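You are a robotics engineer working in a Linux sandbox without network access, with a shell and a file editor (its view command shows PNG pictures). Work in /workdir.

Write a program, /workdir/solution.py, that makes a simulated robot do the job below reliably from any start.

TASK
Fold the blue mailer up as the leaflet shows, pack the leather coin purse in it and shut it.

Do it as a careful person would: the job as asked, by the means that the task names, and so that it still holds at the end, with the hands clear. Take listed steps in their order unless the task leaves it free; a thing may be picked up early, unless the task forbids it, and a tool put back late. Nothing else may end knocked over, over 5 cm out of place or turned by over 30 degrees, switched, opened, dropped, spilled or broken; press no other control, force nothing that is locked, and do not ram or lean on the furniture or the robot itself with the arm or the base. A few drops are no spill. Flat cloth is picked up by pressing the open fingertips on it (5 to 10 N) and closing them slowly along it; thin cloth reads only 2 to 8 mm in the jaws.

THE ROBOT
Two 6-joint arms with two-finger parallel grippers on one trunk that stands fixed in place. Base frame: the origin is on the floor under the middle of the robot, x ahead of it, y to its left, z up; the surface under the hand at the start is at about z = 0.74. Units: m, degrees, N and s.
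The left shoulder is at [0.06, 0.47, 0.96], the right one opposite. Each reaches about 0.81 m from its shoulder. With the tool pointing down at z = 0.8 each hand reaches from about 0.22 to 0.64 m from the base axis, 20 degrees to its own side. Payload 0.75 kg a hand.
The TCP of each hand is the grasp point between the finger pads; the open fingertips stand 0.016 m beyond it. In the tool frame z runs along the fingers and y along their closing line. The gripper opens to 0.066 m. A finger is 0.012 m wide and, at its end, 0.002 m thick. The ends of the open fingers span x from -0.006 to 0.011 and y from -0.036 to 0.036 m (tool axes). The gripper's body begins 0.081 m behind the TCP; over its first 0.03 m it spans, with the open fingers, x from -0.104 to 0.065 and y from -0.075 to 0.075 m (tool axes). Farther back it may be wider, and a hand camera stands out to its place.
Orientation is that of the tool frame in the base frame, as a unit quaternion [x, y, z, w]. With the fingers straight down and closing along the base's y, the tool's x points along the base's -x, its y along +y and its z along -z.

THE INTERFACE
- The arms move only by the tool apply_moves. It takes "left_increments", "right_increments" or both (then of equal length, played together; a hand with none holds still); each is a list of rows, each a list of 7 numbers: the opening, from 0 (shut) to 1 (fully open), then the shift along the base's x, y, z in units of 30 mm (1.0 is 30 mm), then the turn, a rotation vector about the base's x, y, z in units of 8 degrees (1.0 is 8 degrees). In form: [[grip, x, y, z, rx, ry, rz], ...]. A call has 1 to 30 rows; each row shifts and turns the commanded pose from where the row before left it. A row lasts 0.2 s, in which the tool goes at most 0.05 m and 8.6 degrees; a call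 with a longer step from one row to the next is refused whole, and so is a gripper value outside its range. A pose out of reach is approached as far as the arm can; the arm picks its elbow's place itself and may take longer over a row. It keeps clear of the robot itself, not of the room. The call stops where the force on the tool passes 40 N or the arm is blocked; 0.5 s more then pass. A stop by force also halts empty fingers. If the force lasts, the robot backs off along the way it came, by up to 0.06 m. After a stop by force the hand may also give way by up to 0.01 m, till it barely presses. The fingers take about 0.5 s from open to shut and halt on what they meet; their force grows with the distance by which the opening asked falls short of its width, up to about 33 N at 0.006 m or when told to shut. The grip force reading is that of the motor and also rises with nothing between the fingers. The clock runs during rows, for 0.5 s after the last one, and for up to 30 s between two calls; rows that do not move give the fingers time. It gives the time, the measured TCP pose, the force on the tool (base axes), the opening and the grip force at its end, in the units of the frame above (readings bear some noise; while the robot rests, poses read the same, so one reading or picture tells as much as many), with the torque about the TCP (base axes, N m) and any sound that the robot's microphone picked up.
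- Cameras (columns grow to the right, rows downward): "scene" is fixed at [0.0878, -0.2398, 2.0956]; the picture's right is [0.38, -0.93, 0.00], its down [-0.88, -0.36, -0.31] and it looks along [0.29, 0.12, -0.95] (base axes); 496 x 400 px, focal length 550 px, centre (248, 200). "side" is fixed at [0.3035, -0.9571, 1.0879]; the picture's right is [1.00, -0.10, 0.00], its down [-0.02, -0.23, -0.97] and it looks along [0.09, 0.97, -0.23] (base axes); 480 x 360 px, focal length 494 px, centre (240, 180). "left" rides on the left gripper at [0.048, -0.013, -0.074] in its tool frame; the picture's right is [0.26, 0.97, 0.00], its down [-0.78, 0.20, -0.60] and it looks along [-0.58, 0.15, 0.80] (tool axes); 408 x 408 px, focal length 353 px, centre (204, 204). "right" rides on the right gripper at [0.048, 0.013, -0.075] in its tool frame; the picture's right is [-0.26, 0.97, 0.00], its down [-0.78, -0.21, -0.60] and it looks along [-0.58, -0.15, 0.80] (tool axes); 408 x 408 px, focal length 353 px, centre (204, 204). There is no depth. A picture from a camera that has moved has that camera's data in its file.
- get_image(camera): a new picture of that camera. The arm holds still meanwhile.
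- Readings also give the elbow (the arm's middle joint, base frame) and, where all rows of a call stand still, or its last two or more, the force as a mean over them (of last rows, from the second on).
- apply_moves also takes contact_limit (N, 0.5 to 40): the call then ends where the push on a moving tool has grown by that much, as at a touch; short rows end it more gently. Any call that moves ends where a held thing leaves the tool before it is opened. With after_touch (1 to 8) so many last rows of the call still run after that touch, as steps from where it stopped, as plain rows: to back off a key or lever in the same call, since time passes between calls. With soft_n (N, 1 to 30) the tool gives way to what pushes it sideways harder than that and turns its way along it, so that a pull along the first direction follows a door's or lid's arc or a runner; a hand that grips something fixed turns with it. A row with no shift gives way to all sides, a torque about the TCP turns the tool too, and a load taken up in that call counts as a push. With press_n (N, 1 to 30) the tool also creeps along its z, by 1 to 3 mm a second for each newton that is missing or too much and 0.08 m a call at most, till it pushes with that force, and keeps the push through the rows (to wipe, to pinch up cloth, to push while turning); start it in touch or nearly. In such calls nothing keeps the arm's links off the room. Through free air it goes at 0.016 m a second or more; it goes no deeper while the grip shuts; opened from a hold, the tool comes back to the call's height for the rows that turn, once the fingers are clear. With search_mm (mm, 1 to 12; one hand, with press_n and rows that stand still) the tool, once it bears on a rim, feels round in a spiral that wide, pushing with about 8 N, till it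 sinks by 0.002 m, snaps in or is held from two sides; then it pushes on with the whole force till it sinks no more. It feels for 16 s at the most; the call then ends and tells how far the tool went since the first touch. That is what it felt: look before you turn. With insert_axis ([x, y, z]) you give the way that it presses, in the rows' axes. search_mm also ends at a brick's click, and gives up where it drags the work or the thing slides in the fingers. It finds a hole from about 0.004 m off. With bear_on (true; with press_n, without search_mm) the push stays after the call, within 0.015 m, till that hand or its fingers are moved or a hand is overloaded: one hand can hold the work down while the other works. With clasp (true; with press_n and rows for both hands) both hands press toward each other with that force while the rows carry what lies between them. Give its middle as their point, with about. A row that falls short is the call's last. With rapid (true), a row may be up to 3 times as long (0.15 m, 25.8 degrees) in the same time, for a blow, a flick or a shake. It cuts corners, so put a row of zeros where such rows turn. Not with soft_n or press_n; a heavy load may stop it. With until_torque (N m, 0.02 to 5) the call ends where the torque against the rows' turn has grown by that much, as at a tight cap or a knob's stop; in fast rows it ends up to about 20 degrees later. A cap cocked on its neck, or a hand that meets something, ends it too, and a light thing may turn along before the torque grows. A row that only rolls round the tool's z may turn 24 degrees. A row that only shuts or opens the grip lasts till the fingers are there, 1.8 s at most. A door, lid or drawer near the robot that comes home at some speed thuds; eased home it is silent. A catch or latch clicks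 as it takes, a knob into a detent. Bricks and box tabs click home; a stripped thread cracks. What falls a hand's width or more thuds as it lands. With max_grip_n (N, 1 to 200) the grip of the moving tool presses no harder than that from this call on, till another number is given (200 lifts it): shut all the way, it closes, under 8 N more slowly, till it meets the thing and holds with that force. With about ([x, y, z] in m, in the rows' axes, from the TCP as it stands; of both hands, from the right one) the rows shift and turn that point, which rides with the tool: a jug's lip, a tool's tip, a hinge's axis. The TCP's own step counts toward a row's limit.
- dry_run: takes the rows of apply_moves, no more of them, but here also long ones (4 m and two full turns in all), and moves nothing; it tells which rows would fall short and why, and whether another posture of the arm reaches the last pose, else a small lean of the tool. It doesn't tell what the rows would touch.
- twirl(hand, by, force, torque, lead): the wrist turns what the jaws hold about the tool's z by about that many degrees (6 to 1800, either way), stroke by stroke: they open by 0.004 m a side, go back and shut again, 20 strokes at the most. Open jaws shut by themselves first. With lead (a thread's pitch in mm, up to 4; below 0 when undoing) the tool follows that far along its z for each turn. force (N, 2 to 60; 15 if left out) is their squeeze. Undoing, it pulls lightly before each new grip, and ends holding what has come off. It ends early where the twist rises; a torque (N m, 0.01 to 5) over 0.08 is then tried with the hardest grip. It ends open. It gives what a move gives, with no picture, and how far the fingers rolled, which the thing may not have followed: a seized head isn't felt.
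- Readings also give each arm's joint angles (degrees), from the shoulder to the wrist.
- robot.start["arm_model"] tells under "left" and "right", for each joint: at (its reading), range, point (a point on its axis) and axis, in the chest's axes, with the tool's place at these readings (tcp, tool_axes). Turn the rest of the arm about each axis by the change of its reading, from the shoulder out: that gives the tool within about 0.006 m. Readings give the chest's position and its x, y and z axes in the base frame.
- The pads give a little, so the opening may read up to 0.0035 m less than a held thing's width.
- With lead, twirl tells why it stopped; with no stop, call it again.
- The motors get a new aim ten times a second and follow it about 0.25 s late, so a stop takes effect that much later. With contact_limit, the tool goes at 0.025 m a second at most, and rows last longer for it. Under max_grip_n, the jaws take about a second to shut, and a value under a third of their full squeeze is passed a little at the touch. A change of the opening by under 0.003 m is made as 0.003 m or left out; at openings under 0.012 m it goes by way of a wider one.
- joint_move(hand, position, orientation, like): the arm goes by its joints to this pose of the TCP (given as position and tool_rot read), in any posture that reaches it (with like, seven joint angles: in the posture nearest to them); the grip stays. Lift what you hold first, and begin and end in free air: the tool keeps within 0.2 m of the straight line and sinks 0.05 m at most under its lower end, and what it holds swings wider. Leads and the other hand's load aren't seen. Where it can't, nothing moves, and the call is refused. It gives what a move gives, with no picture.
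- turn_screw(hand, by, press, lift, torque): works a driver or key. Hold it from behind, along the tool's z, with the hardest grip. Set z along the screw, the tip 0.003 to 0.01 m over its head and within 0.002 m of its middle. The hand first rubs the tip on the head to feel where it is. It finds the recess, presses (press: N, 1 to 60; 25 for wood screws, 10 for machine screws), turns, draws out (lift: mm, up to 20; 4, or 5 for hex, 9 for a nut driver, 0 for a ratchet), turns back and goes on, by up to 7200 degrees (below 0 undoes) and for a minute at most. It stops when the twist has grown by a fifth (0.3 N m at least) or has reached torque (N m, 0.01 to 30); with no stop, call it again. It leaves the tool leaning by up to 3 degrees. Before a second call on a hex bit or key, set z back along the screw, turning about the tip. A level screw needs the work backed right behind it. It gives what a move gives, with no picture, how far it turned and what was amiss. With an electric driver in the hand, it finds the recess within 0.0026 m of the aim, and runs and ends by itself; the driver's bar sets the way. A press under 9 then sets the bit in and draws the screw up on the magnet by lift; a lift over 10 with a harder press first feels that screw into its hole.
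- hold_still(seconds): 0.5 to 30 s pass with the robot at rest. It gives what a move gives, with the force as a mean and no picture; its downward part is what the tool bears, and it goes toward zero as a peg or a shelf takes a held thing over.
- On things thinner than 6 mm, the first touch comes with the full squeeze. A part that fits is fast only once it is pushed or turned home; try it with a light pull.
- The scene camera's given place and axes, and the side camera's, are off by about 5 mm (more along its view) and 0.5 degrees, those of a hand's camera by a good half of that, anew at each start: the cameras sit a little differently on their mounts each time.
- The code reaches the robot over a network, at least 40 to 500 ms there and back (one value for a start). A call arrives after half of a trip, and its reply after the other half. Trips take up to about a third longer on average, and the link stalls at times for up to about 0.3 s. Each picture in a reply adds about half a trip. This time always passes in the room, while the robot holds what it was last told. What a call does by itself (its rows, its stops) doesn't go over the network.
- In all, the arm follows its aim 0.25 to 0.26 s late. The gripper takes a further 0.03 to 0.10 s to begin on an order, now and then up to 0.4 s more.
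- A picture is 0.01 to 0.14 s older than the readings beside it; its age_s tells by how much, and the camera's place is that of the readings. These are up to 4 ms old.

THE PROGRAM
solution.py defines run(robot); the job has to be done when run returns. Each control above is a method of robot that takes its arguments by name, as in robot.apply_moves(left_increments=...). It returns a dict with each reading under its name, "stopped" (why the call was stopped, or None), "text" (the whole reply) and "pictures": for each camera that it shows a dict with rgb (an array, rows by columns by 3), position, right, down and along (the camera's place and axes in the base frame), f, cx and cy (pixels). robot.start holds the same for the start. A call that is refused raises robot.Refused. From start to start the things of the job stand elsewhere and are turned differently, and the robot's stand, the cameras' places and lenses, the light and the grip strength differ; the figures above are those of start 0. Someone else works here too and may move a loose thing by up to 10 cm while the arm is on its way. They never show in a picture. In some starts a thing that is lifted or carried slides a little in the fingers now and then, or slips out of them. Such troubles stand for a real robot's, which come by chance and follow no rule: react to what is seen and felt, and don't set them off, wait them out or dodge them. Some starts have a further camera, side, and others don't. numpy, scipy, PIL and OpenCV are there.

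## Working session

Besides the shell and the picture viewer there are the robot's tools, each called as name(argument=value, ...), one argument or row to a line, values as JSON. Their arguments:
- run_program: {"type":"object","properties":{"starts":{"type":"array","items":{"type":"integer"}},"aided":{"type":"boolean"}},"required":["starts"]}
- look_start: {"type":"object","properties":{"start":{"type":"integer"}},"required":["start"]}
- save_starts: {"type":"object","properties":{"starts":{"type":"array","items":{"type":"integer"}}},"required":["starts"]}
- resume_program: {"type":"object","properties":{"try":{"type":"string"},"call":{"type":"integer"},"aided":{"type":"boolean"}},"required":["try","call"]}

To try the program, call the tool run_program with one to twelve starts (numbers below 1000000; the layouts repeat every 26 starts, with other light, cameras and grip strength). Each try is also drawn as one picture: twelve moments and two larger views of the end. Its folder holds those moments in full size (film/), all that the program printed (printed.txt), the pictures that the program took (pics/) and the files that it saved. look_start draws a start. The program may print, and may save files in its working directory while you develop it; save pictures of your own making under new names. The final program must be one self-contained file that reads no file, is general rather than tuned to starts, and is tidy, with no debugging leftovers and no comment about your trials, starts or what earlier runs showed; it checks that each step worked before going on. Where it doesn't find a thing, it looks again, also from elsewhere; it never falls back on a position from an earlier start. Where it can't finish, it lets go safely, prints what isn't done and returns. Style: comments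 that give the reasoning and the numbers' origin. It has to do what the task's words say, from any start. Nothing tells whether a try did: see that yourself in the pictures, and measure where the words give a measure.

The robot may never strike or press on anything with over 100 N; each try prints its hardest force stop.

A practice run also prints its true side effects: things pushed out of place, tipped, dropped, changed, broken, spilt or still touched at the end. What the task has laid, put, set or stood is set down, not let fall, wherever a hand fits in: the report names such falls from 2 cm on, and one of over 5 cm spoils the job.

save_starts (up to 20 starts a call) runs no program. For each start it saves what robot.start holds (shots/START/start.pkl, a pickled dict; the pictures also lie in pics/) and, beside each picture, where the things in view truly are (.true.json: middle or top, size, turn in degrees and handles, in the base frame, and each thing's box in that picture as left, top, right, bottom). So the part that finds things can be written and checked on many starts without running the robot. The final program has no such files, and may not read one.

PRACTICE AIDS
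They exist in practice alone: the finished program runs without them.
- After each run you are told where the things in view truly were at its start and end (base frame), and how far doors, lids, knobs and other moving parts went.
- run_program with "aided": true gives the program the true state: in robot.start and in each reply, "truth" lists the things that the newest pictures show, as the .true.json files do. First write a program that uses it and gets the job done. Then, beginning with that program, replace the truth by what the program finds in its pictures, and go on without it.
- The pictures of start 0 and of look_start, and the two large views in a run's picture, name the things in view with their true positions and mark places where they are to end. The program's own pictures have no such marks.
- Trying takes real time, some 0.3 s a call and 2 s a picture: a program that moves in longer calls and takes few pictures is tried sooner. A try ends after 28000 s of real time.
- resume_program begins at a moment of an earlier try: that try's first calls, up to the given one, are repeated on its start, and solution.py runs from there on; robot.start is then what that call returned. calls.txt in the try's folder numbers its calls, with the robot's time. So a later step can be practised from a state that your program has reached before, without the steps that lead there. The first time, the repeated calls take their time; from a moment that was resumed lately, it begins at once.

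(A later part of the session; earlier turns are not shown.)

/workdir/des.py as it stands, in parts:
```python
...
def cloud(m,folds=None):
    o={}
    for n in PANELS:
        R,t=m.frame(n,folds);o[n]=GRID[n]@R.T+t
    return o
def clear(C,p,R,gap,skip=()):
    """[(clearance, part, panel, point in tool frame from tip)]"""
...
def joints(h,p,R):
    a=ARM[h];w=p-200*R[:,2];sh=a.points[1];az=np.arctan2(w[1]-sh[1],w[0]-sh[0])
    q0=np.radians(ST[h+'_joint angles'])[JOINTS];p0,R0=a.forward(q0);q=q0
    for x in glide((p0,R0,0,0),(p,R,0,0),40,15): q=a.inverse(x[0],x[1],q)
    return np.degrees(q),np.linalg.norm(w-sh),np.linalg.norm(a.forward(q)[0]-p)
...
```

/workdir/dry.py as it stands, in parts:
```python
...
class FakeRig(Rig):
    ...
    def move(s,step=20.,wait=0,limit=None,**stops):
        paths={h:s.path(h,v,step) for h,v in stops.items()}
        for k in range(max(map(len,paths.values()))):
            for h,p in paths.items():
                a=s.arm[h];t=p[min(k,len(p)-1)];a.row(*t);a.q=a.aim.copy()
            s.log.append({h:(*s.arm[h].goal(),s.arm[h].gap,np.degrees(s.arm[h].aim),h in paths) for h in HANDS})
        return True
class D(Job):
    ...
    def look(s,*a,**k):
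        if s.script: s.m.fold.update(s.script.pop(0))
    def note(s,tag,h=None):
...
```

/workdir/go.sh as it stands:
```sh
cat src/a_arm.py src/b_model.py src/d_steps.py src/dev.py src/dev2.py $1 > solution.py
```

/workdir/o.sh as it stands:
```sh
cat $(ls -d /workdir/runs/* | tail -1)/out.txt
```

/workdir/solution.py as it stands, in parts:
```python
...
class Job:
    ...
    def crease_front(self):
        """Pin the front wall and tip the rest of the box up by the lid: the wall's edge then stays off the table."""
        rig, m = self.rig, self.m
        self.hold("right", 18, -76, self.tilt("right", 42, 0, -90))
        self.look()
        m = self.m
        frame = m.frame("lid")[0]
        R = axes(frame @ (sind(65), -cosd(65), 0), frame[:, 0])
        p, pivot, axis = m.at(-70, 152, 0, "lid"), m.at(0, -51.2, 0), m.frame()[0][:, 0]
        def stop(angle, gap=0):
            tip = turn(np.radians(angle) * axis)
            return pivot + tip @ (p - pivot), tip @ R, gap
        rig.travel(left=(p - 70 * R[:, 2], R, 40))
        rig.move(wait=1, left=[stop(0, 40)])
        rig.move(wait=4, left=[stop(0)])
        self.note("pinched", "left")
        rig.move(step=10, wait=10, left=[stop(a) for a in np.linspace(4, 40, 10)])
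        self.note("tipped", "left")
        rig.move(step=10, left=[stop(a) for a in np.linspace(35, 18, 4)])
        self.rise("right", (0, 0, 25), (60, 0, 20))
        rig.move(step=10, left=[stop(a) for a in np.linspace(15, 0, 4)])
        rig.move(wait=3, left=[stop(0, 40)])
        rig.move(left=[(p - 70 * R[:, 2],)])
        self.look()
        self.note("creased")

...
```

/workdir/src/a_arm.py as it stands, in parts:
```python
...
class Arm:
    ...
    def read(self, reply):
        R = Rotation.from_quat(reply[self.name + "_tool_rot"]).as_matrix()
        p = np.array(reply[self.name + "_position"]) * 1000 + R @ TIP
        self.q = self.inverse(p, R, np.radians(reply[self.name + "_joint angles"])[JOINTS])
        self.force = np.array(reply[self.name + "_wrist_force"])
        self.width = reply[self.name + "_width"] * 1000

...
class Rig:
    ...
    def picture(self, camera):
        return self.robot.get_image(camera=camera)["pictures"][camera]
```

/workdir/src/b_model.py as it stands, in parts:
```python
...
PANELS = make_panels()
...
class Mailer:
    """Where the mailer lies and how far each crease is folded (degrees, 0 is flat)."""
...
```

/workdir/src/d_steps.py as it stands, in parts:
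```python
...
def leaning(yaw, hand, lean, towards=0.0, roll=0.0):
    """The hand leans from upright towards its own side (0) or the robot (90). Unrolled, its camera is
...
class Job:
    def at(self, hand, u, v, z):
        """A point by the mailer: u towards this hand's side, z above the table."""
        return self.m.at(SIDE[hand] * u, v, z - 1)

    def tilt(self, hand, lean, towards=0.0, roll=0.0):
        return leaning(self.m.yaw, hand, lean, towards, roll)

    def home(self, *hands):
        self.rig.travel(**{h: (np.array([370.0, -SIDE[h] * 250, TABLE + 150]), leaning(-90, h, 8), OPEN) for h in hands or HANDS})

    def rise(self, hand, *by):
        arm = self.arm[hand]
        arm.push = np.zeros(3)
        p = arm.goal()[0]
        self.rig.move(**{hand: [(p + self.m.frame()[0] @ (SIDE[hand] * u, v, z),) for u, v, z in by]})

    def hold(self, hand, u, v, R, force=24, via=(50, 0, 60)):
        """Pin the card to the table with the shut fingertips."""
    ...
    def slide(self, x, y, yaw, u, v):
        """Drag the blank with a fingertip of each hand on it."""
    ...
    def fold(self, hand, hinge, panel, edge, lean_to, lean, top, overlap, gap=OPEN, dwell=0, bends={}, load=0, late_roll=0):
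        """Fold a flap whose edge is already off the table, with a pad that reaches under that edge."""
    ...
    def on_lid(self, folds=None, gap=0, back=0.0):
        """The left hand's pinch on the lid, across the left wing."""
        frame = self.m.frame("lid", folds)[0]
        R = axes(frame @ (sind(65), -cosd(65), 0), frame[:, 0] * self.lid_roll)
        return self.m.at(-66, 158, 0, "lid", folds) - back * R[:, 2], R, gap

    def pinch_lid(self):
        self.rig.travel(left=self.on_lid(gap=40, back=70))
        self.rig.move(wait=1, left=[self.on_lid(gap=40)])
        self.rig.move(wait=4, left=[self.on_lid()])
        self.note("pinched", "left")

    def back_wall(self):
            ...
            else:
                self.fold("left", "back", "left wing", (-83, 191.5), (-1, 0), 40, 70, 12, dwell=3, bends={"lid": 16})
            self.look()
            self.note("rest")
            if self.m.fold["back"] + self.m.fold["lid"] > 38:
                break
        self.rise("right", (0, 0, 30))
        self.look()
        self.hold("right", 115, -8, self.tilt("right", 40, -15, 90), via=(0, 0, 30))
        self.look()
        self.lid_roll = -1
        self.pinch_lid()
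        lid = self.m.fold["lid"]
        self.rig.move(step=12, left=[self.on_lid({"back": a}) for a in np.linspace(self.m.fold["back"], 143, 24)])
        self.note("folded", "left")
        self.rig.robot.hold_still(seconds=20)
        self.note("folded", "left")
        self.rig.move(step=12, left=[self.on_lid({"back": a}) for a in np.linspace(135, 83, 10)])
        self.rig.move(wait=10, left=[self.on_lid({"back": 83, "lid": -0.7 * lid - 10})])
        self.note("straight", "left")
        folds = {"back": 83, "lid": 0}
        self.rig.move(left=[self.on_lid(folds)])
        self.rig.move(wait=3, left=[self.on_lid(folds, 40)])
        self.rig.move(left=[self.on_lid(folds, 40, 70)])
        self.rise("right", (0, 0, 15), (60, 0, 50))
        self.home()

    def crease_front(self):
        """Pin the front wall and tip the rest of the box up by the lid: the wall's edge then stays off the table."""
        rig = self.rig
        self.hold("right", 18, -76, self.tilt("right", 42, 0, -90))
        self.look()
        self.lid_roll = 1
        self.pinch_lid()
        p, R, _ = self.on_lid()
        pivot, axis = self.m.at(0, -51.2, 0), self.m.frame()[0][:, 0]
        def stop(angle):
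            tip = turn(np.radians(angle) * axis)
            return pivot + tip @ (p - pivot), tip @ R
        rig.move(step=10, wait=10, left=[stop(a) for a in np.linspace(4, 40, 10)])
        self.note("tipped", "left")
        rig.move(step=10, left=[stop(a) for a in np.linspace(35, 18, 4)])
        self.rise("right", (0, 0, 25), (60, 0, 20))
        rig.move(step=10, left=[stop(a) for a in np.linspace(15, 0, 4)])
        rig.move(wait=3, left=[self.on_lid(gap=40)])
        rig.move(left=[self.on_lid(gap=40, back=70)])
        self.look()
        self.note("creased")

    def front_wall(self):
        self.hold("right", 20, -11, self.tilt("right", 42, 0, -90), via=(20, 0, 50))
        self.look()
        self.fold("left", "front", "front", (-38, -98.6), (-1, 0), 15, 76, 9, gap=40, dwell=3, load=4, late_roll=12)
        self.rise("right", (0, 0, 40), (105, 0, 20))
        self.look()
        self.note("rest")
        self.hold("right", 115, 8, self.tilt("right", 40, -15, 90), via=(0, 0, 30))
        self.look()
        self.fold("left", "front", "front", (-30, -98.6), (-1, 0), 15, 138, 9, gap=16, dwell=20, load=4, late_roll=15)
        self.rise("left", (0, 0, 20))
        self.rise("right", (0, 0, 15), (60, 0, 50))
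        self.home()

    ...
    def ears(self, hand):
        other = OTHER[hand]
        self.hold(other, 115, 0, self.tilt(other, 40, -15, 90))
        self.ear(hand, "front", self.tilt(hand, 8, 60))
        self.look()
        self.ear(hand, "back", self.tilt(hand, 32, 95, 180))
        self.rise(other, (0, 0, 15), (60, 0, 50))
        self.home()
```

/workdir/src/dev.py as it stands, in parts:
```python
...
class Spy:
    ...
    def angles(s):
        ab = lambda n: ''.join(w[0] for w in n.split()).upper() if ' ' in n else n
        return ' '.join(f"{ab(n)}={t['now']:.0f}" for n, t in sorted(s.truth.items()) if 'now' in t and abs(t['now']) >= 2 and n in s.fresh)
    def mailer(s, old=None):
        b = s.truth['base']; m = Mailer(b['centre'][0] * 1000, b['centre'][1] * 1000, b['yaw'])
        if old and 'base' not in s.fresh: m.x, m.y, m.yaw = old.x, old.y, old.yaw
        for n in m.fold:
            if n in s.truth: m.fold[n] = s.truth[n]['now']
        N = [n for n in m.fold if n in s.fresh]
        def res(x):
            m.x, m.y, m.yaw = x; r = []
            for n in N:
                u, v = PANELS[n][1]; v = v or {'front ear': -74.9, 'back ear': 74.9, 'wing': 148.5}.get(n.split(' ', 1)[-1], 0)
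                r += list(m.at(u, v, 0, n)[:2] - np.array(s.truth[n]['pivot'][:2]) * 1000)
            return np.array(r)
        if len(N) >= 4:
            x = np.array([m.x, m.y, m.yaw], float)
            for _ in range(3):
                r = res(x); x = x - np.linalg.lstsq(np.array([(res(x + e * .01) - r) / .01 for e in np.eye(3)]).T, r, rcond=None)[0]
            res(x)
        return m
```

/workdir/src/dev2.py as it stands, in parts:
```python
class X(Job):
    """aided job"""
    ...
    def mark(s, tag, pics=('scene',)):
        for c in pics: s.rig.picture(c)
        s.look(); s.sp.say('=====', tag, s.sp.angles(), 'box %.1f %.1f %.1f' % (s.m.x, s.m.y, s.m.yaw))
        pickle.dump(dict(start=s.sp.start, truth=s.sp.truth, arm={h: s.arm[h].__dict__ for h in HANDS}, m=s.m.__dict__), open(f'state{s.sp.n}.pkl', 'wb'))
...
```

```bash
cd /workdir && cat > t2.py <<'EOF'
exec(open('dry.py').read())
m=Mailer(330,40,-90)
for u,v,l,az,r in((115,-8,40,-15,90),(115,-8,42,0,0),(115,-8,46,0,0),(120,-8,46,-15,90),(118,-8,45,15,0),(118,0,45,-10,0)):
    p=m.at(u,v,1);R=leaning(-90,'right',l,az,r);b=[]
    for a in range(30,146,6):
        for lid in(10,30):
            b+=[(round(c[0]),c[1],c[2],a) for c in clear(cloud(m,{'back':a,'lid':lid}),p,R,0,('right outer','right top','right inner'))[:1]]
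    m2=Mailer(400,0,-90);m2.fold.update(back=80);p2=m2.at(u,-v,1);b2=[]
    for a in range(30,146,6):
        b2+=[(round(c[0]),c[1],c[2],a) for c in clear(cloud(m2,{'front':a}),p2,R,0,('right outer','right top','right inner'))[:1]]
    print(u,v,l,az,r,min(b),joints('right',p,R)[0][3:],min(b2),joints('right',p2,R)[0][3:])
EOF
python3 t2.py
```

```text
115 -8 40 -15 90 (-6, 'rail', 'right wing', 90) [ 72.  38. -35.] (15, 'f+', 'right front ear', 144) [ 59.  47. -30.]
115 -8 42 0 0 (6, 'd405', 'right wing', 102) [  97.   29. -135.] (13, 'f+', 'right front ear', 144) [  77.   36. -124.]
115 -8 46 0 0 (8, 'f+', 'right wing', 144) [ 105.   33. -144.] (14, 'f+', 'right front ear', 144) [  84.   39. -132.]
120 -8 46 -15 90 (3, 'rail', 'right wing', 84) [ 81.  42. -46.] (8, 'rail', 'table', 30) [ 66.  50. -38.]
118 -8 45 15 0 (6, 'f+', 'right wing', 144) [ 134.   26. -157.] (14, 'f+', 'right front ear', 144) [ 106.   29. -140.]
118 0 45 -10 0 (7, 'd405', 'right wing', 96) [  85.   38. -135.] (10, 'f+', 'right front ear', 144) [  72.   45. -129.]
```

```bash
cd /workdir && python3 - <<'EOF'
s=open('src/d_steps.py').read()
i=s.index('        self.hold("right", 115, -8,');k=s.index('    def crease_front(')
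s=s[:i]+'''        self.hold("right", 119, -8, self.tilt("right", 46), via=(0, 0, 30))
        self.look()
        self.fold("left", "back", "left wing", (-71, 191.5), (-1, 0), 40, 142, 30, dwell=20, bends={"lid": 12})
        self.rise("left", (50, 0, 20))
        self.rise("right", (0, 0, 15), (60, 0, 50))
        self.home()

'''+s[k:]
s=s.replace("frame[:, 0] * self.lid_roll)","frame[:, 0])").replace("        self.lid_roll = 1\n","")
s=s.replace('''        self.pinch_lid()
        p, R, _ = self.on_lid()
''','''        self.pinch_lid()
        lid = self.m.fold["lid"]
        if lid > 4:
            rig.move(wait=8, left=[self.on_lid({"lid": -0.7 * lid - 14})])
            self.note("straight", "left")
            self.m.fold["lid"] = 0
            rig.move(left=[self.on_lid()])
        p, R, _ = self.on_lid()
''')
s=s.replace('self.hold("right", 115, 8, self.tilt("right", 40, -15, 90), via=(0, 0, 30))','self.hold("right", 115, 5, self.tilt("right", 44), via=(0, 0, 30))')
s=s.replace('self.hold(other, 115, 0, self.tilt(other, 40, -15, 90))','self.hold(other, 115, 0, self.tilt(other, 44))')
open('src/d_steps.py','w').write(s)
s=open('src/dev.py').read()
s=s.replace("N = [n for n in m.fold if n in s.fresh]","""def ok(n): return n == 'base' or (n in s.fresh and ok(PANELS[n][0]))
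        N = [n for n in m.fold if ok(PANELS[n][0])and n in s.fresh]""")
s=s.replace("if abs(t['now']) >= 2 and n in s.fresh","XX").replace("""f"{ab(n)}={t['now']:.0f}" for n""","""f"{ab(n)}={t['now']:.0f}{'' if n in s.fresh else '?'}" for n""").replace(" and abs(t['now']) >= 2 and n in s.fresh)"," and abs(t['now']) >= 2)")
open('src/dev.py','w').write(s)
EOF
cat > e20.py <<'EOF'
RESUME=('028_start20',17)
def run(robot):
    j=X(robot);j.rig.picture('scene')
    j.back_wall();j.mark('back',('scene','side'))
    j.slide(400,0,-90,155,-15);j.home();j.mark('slid')
    j.crease_front();j.mark('creased')
    j.front_wall();j.mark('front',('scene','side'))
    j.ears('left');j.mark('ears left',('scene','side'))
    j.ears('right');j.mark('ears right',('scene','side'))
EOF
sh go.sh e20.py
```

```text
(no output)
```

resume_program(
  try="028_start20",
  call=17,
  aided=true,
)

```text
start 20: the program ran to its end; ended at 418 s after 154 calls; force stops 2, the hardest at 46 N; side effects: none; picture: runs/038_start20/film.png
truly, at the start (base frame, m): blue mailer middle [0.383, 0.064, 0.741], turned -94.0 degrees; leather coin purse middle [0.456, -0.198, 0.752], turned 50.0 degrees; blue mailer inside top [0.387, 0.063, 0.742], turned -94.0 degrees; blue mailer left outer wall middle [0.391, 0.174, 0.741], turned to -0.0 degrees (shut 90.0, open 0.0); blue mailer left wall top middle [0.393, 0.201, 0.741], turned to -0.0 degrees (shut 90.0, open 0.0); blue mailer left inner wall middle [0.395, 0.226, 0.741], turned to 0.0 degrees (shut 90.0, open 0.0); blue mailer left front ear middle [0.318, 0.175, 0.741], turned to -0.0 degrees (shut 90.0, open 0.0); blue mailer left back ear middle [0.464, 0.164, 0.741], turned to 0.0 degrees (shut 90.0, open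 0.0); blue mailer front wall middle [0.309, 0.069, 0.741], turned to 0.0 degrees (shut 90.0, open 0.0); blue mailer back wall middle [0.458, 0.058, 0.741], turned to -0.0 degrees (shut 90.0, open 0.0); blue mailer left lid wing middle [0.54, 0.146, 0.741], turned to 0.0 degrees (shut 90.0, open 0.0); blue mailer lid middle [0.531, 0.052, 0.741], turned to -0.0 degrees (shut 90.0, open 0.0); blue mailer right outer wall middle [0.375, -0.047, 0.741], turned to -0.0 degrees (shut 90.0, open 0.0); blue mailer right front ear middle [0.302, -0.037, 0.741], turned to -0.0 degrees (shut 90.0, open 0.0); blue mailer right back ear middle [0.448, -0.048, 0.741], turned to 0.0 degrees (shut 90.0, open 0.0); blue mailer right inner wall middle [0.371, -0.099, 0.741], turned to 0.0 degrees (shut 90.0, open 0.0)
truly, at the end (base frame, m): blue mailer middle [0.443, -0.151, 0.741], turned 56.0 degrees; leather coin purse middle [0.499, -0.337, 0.752], turned 91.0 degrees; blue mailer inside top [0.44, -0.149, 0.743], turned 56.0 degrees; blue mailer left wall top middle [0.365, -0.265, 0.742], turned to -0.1 degrees (shut 90.0, open 0.0); blue mailer left inner wall middle [0.351, -0.286, 0.742], turned to 0.1 degrees (shut 90.0, open 0.0); blue mailer left outer wall middle [0.38, -0.243, 0.742], turned to -0.1 degrees (shut 90.0, open 0.0); blue mailer left back ear middle [0.33, -0.202, 0.761], turned to -17.1 degrees (shut 90.0, open 0.0); blue mailer left front ear middle [0.443, -0.28, 0.748], turned to -0.0 degrees (shut 90.0, open 0.0); blue mailer left lid wing middle [0.294, -0.162, 0.8], turned to -23.0 degrees (shut 90.0, open 0.0); blue mailer back wall middle [0.394, -0.118, 0.764], turned to 70.7 degrees (shut 90.0, open 0.0); blue mailer lid middle [0.349, -0.087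, 0.805], turned to -48.4 degrees (shut 90.0, open 0.0); blue mailer front wall middle [0.504, -0.193, 0.748], turned to 17.2 degrees (shut 90.0, open 0.0); blue mailer tuck flap middle [0.295, -0.05, 0.82], turned to -34.1 degrees (shut 90.0, open 0.0); blue mailer right lid wing middle [0.4, -0.008, 0.801], turned to -15.1 degrees (shut 90.0, open 0.0); blue mailer right back ear middle [0.449, -0.028, 0.76], turned to -14.8 degrees (shut 90.0, open 0.0); blue mailer right outer wall middle [0.505, -0.06, 0.741], turned to 0.1 degrees (shut 90.0, open 0.0)
truly, parts that move: blue mailer left outer wall turns from 90 (shut) to 0 (open) degrees: -0 at the start, -0.1 to 1.5 on the way, -0.1 at the end; blue mailer left wall top turns from 90 (shut) to 0 (open) degrees: -0 at the start, -0.1 to -0 on the way, -0.1 at the end; blue mailer left inner wall turns from 90 (shut) to 0 (open) degrees: 0 at the start, 0 to 0.1 on the way, 0.1 at the end; blue mailer left front ear turns from 90 (shut) to 0 (open) degrees: -0 at the start, -0 to -0 on the way, -0 at the end; blue mailer left back ear turns from 90 (shut) to 0 (open) degrees: 0 at the start, -79.1 to 0 on the way, -17.1 at the end; blue mailer front wall turns from 90 (shut) to 0 (open) degrees: 0 at the start, 0 to 41.2 on the way, 17.2 at the end; blue mailer back wall turns from 90 (shut) to 0 (open) degrees: -0 at the start, -0 to 164.4 on the way, 70.7 at the end; blue mailer left lid wing turns from 90 (shut) to 0 (open) degrees: 0 at the start, -63.2 to 4 on the way, -23 at the end
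```

```bash
cd /workdir && sh o.sh; tail -3 runs/038*/calls.txt
```

```text
22 hold r at [-42.5 -18.8   3.7] err [-2.5  1.2  2.7] F [-11.   5.  20.] w0  | 351 11 -92.3 
26 engaged l at [-75.  158.2   6.6] err [-1.9  0.5  0.5] F [ 8. 25. -6.] w66  | 351 10 -92.4 
27 peeled l at [-74.1 139.7  73.7] err [-1.  -0.3  0.8] F [ 5. 19. -4.] w66 back=20 LW=4 lid=14 | 350 10 -92.3 
29 rest  back=3 | 350 10 -92.3 
33 engaged l at [-74.3 158.5   6. ] err [-1.2  0.8  3. ] F [ 6. 20. -3.] w66 back=2 | 350 10 -92.4 
34 peeled l at [-74.  140.3  69.6] err [-0.8 -0.2 -0.3] F [ 6. 19. -5.] w66 back=20 LW=4 lid=13 | 350 10 -92.5 
36 rest  back=4 | 350 10 -92.4 
41 under l at [-80.3 163.3  23.4] err [-1.1  6.   7.5] F [11. 29. -7.] w66 back=7 | 350 10 -92.4 
42 folded l at [-80.9  43.8 132.7] err [-1.7  2.6  1.1] F [ 7. 14. -3.] w66 back=72 lid=11 | 350 10 -92.4 
43 folded l at [-80.9  43.8 132.7] err [-1.7  2.6  1.1] F [ 7. 14. -3.] w66 back=74 lid=10 | 350 10 -92.4 
45 rest  back=36 | 350 10 -92.4 
50 under l at [-79.4 131.2  88.7] err [-0.2  1.1  2.3] F [ 9. 22. -4.] w66 back=36 | 350 10 -92.4 
51 folded l at [-79.6  40.6 131.4] err [-0.4  0.8  2. ] F [ 8. 13. -3.] w66 back=77 lid=7 | 350 10 -92.4 
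52 folded l at [-79.6  40.6 131.4] err [-0.4  0.8  2. ] F [ 8. 13. -3.] w66 back=77 lid=7 | 350 10 -92.4 
54 rest  back=37 | 350 10 -92.3 
59 under l at [-77.4 130.2  94. ] err [1.8 1.9 5.2] F [ 9. 21. -5.] w66 back=39 | 349 10 -92.3 
60 folded l at [-77.7  44.6 134.2] err [1.5 4.4 4.7] F [ 7. 13. -4.] w66 back=76 lid=6 | 349 9 -92.3 
61 folded l at [-77.7  44.6 134.2] err [1.5 4.4 4.7] F [ 7. 13. -4.] w66 back=76 lid=6 | 349 9 -92.3 
63 rest  back=40 | 349 9 -92.3 
68 hold r at [117.9  -5.3   4.9] err [-1.2  2.7  3.9] F [ 2. -5. 33.] w0 back=38 | 346 5 -92.0 
73 under l at [-67.6 122.2  76.6] err [-0.4  1.8  2.4] F [ 9. 20. -5.] w66 back=39 | 346 5 -92.1 
74 folded l at [-66.1 -72.6  63.1] err [1.1 3.5 1.6] F [2. 4. 6.] w66 back=39? lid=14 RBE=-4 | 346 5 -92.1 
75 folded l at [-66.1 -72.6  63.1] err [1.1 3.5 1.6] F [2. 4. 6.] w66 back=39? lid=12 RBE=-11 | 346 5 -92.0 
82 ===== back back=84? box 345.5 4.2 -92.3
86 slid l at [-153.9   36.9    3. ] err [-1.6  3.4  2. ] F [-5. -9. 12.] w0 back=81 | 396 2 -91.0 
86 slid r at [157.7  46.3   1.8] err [0.3 0.4 0.8] F [  5. -12.  10.] w0 back=81 | 396 2 -91.0 
89 ===== slid back=81? box 395.7 1.7 -90.9
95 hold r at [ 15.3 -76.    2.3] err [-2.7  0.   1.3] F [ 0. -0. 21.] w0 back=81 | 396 3 -91.2 
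99 pinched l at [-65.5  66.3 104.8] err [ 0.5 -0.5 -1.9] F [ -6. -11.   6.] w2 back=81 | 396 3 -91.2 
100 tipped l at [-65.8 -28.8 157.7] err [ 0.2 -0.  -0.1] F [ 7.  9. -9.] w2 back=80 front=41 | 362 3 -88.6 41
105 creased  back=81? front=19 | 397 3 -91.0 
106 ===== creased back=81? front=19 box 396.5 3.0 -91.0
110 hold r at [ 18.3 -11.4   2.3] err [-1.7 -0.4  1.3] F [-4.  1. 20.] w0 back=81 front=19 | 397 4 -91.0 
111 TEXT ['stopped in row 27 (left hand): the force on the tool passed its limit at 40 N (the readings are from after the stop); the commanded pose is now the measured one']
112 TEXT ['stopped in row 9 (left hand): the force on the tool passed its limit at 46 N (the readings are from after the stop); the commanded pose is now the measured one']
113 under l at [-25.8 -60.9  36.7] err [ 7.4 13.3 21.6] F [-13.  -1.  20.] w38 back=164 front=18 LBE=-79 LW=-14 lid=-22 RW=-20 tuck=-75 | 383 31 -6.4 
114 folded l at [-35.8 -34.6  42.4] err [-2.6  7.1 -1.4] F [-11.  -9.   2.] w40 back=158 front=18 LBE=-64 LW=-14 lid=-13 RBE=-64 RW=-20 tuck=-79 | 383 32 -6.2 
115 folded l at [-35.8 -34.6  42.4] err [-2.6  7.1 -1.4] F [-11.  -9.   2.] w40 back=156 front=18 LBE=-59 LW=-14 lid=-12 RBE=-59 RW=-20 tuck=-78 | 383 33 -6.1 
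118 rest  back=113 front=17 LBE=-42 LW=-14 lid=-12 RBE=-42 RW=-20 tuck=-42 | 374 17 12.9 
120 TEXT ['right hand out of reach, approached as far as the arm can: row 13 (row 13: joint 2 at its end (1 is at the shoulder); short by 0.005 m and 4.0 degrees)']
121 TEXT ['right hand out of reach, approached as far as the arm can: row 1 (row 1: joint 2 at its end (1 is at the shoulder); short by 0.031 m and 2.0 degrees)']
122 TEXT ['right hand out of reach, approached as far as the arm can: row 2 (row 2: joint 2 at its end (1 is at the shoulder); short by 0.004 m and 0.0 degrees)']
123 TEXT ['right hand out of reach, approached as far as the arm can: row 1 (row 1: joint 2 at its end (1 is at the shoulder); short by 0.013 m and 2.0 degrees)']
123 hold r at [ 47.6 -69.   27. ] err [0. 0. 0.] F [1. 1. 2.] w0 back=112 front=17 LBE=-42 LW=-14 lid=-12 RBE=-42? RW=-20 tuck=-41 | 374 17 12.9 
125 TEXT ['left hand out of reach, approached as far as the arm can: row 3 (row 3: joint 2 at its end (1 is at the shoulder); short by 0.009 m and 0.0 degrees)']
126 TEXT ['left hand out of reach, approached as far as the arm can: row 1 (row 1: joint 2 at its end (1 is at the shoulder); short by 0.003 m and 1.0 degrees)']
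126 under l at [-49.  -23.8  37.9] err [0. 0. 0.] F [-1. -5.  5.] w16 back=141 front=17 LBE=-42 LW=-30 lid=-63 RBE=-42 RW=-20 tuck=-37 | 446 -34 59.4 
127 TEXT ['left hand out of reach, approached as far as the arm can: row 6 (row 6: joint 2 at its end (1 is at the shoulder); short by 0.004 m and 1.0 degrees)']
127 folded l at [-50.3 -13.6  24.9] err [0. 0. 0.] F [-2. -5. 10.] w16 back=156 front=17 LBE=-52 LW=-41 lid=-84 RBE=-46 RW=-19 tuck=-33 | 446 -34 59.4 
128 folded l at [-50.3 -13.6  24.9] err [0. 0. 0.] F [-2. -5. 10.] w16 back=156 front=17 LBE=-55 LW=-41 lid=-85 RBE=-47 RW=-23 tuck=-32 | 448 -34 59.3 
129 TEXT ['left hand out of reach, approached as far as the arm can: row 3 (row 3: joint 2 at its end (1 is at the shoulder); short by 0.019 m and 3.0 degrees)']
132 TEXT ['right hand out of reach, approached as far as the arm can: row 2 (row 2: joint 2 at its end (1 is at the shoulder); short by 0.017 m and 2.0 degrees)']
135 ===== front back=110? front=17? LBE=-42 LW=-23 lid=-41 RBE=-42 RW=-20 tuck=-34 box 461.7 -12.2 57.8
136 TEXT ["right hand out of reach, approached as far as the arm can: row 30 (row 30: the arm can't take that pose from this posture; short by 0.004 m and 2.0 degrees)"]
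139 hold r at [113.4   9.    4.5] err [-1.6  9.   3.5] F [-3.  4. 18.] w0 back=47 front=17 LBE=-5 LW=-23 lid=-54 RBE=-5 RW=-15 tuck=-26 | 484 4 53.8 
140 TEXT ['left hand out of reach, approached as far as the arm can: row 17 (row 17: the arm would meet the other arm; short by 0.011 m and 4.0 degrees)']
141 TEXT ['left hand out of reach, approached as far as the arm can: row 5 (row 5: the arm would meet the other arm; short by 0.008 m and 0.0 degrees)']
141 ear l at [39.3 62.4 96.7] err [0. 0. 0.] F [ 8. 24.  0.] w0 back=45 front=17 LBE=-5 LW=-23 lid=-51 RBE=-5 RW=-15 tuck=-28 | 486 3 54.8 
142 ear l at [39.3 62.4 96.7] err [0. 0. 0.] F [ 8. 24.  0.] w0 back=45 front=17 LBE=-5 LW=-23 lid=-50 RBE=-5 RW=-15 tuck=-28 | 487 3 54.7 
143 TEXT ['left hand out of reach, approached as far as the arm can: row 1 (row 1: the arm would meet the other arm; short by 0.014 m and 8.0 degrees)']
144 rest  back=45 front=17 LBE=-5 LW=-23 lid=-50 RBE=-5 RW=-15 tuck=-28 | 487 3 54.8 
145 TEXT ['left hand out of reach, approached as far as the arm can: row 3 (row 3: the arm would meet the other arm; short by 0.005 m and 5.0 degrees)', 'the right wrist leant on something, up to 17 N']
146 TEXT ['left hand out of reach, approached as far as the arm can: row 4 (row 4: the arm would meet the other arm; short by 0.029 m and 3.0 degrees)', 'the right wrist leant on something, up to 21 N']
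146 ear l at [  1.7  76.3 117.8] err [0. 0. 0.] F [  9. -11.  14.] w0 back=44 front=17 LBE=-4 LW=-23 lid=-49 RBE=-4 RW=-15 tuck=-30 | 489 2 54.7 
147 TEXT ['the right wrist leant on something, up to 21 N']
147 ear l at [  1.7  76.3 117.8] err [0. 0. 0.] F [  9. -11.  14.] w0 back=43 front=17 LBE=-4 LW=-23 lid=-49 RBE=-4 RW=-15 tuck=-30 | 489 1 54.7 
148 TEXT ['left hand out of reach, approached as far as the arm can: row 1 (row 1: the arm would meet the other arm; short by 0.009 m and 7.0 degrees)', 'the right wrist leant on something, up to 14 N']
149 TEXT ['left hand out of reach, approached as far as the arm can: row 1 (row 1: the arm would meet the other arm; short by 0.011 m and 2.0 degrees)', 'the right wrist leant on something, up to 14 N']
149 rest  back=43 front=17 LBE=-4 LW=-23 lid=-49 RBE=-4 RW=-15 tuck=-30 | 489 1 54.7 
150 TEXT ['right hand out of reach, approached as far as the arm can: row 1 (row 1: the arm would meet the other arm; short by 0.05 m and 4.0 degrees)', 'the right wrist leant on something, up to 14 N']
151 TEXT ['the right wrist leant on something, up to 45 N', 'hardest press of base, trunk or arm so far: 38 N', 'stopped in row 2 (right hand): the arm was blocked (hand on the other arm); the commanded pose i
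153 ===== ears left back=58 front=17 LBE=-8 LW=-23 lid=-49 RBE=-8 RW=-15 tuck=-34 box 507.8 -27.4 54.5
154 TEXT ['the right wrist leant on something, up to 16 N', 'hardest press of base, trunk or arm so far: 38 N', 'stopped in row 2 (left hand): the arm was blocked (arm near the other arm); the commanded pose i
155 TEXT ['left hand out of reach, approached as far as the arm can: row 2 (row 2: the arm would meet the other arm; short by 0.018 m and 0.0 degrees)', 'hardest press of base, trunk or arm so far: 38 N']
156 TEXT ['left hand out of reach, approached as far as the arm can: row 4 (row 4: the arm would meet the other arm; short by 0.003 m and 0.0 degrees)', 'hardest press of base, trunk or arm so far: 38 N']
157 TEXT ['left hand out of reach, approached as far as the arm can: row 1 (row 1: the arm would meet the other arm; short by 0.037 m and 4.0 degrees)', 'hardest press of base, trunk or arm so far: 38 N']
157 hold l at [  7.  107.1 115.5] err [0. 0. 0.] F [ 5. 22. -1.] w0 back=60 front=17 LBE=-8 LW=-23 lid=-49 RBE=-8 RW=-15 tuck=-34 | 508 -27 54.6 
158 TEXT ['right hand out of reach, approached as far as the arm can: row 1 (row 1: the arm would meet the other arm; short by 0.019 m and 4.0 degrees)', 'hardest press of base, trunk or arm so far: 38 N']
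159 TEXT ['right hand out of reach, approached as far as the arm can: row 1 (row 1: the arm would meet the other arm; short by 0.008 m and 0.0 degrees)', 'hardest press of base, trunk or arm so far: 38 N']
159 ear r at [103.2  25.6  21.7] err [0. 0. 0.] F [12. -2. -0.] w0 back=60 front=17 LBE=-9 LW=-23 lid=-49 RBE=-9 RW=-15 tuck=-34 | 508 -27 54.6 
160 TEXT ['hardest press of base, trunk or arm so far: 38 N']
160 ear r at [103.2  25.6  21.7] err [0. 0. 0.] F [12. -2. -0.] w0 back=59 front=17 LBE=-8 LW=-23 lid=-49 RBE=-9 RW=-15 tuck=-34 | 507 -27 54.5 1
161 TEXT ['right hand out of reach, approached as far as the arm can: row 1 (row 1: the arm would meet the other arm; short by 0.033 m and 8.0 degrees)', 'hardest press of base, trunk or arm so far: 38 N']
162 TEXT ['right hand out of reach, approached as far as the arm can: row 1 (row 1: the arm would meet the other arm; short by 0.014 m and 1.0 degrees)', 'hardest press of base, trunk or arm so far: 38 N']
162 rest  back=59 front=17 LBE=-8 LW=-23 lid=-49 RBE=-9 RW=-15 tuck=-34 | 507 -27 54.5 1
163 TEXT ['right hand out of reach, approached as far as the arm can: row 8 (row 8: joint 2 at its end (1 is at the shoulder); short by 0.003 m and 7.0 degrees)', 'hardest press of base, trunk or arm so far: 3
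164 TEXT ['right hand out of reach, approached as far as the arm can: row 1 (row 1: the arm would meet the other arm; short by 0.038 m and 3.0 degrees)', 'hardest press of base, trunk or arm so far: 38 N']
164 ear r at [95.6 32.6  1.5] err [0. 0. 0.] F [ 6. -7.  0.] w0 back=62 front=17 LBE=-10 LW=-23 lid=-51 RBE=-9 RW=-15 tuck=-34 | 502 -24 54.3 
165 TEXT ['hardest press of base, trunk or arm so far: 38 N']
165 ear r at [95.6 32.6  1.5] err [0. 0. 0.] F [ 6. -7.  0.] w0 back=62 front=17 LBE=-10 LW=-23 lid=-51 RBE=-9 RW=-15 tuck=-34 | 499 -22 54.4 
166 TEXT ['right hand out of reach, approached as far as the arm can: row 7 (row 7: joint 2 at its end (1 is at the shoulder); short by 0.001 m and 7.0 degrees)', 'hardest press of base, trunk or arm so far: 3
167 TEXT ['hardest press of base, trunk or arm so far: 38 N']
167 rest  back=69 front=17 LBE=-17 LW=-23 lid=-50 RBE=-13 RW=-15 tuck=-34 | 499 -50 56.7 
168 TEXT ['left hand out of reach, approached as far as the arm can: row 3 (row 3: the arm is stretched; short by 0.009 m and 0.0 degrees)', 'hardest press of base, trunk or arm so far: 38 N']
169 TEXT ['hardest press of base, trunk or arm so far: 38 N']
171 ===== ears right back=71 front=17 LBE=-17 LW=-23 lid=-48 RBE=-15 RW=-15 tuck=-34 box 442.9 -151.2 55.7
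169 417.8 s apply_moves
170 417.9 s get_image
171 418.1 s get_image
```

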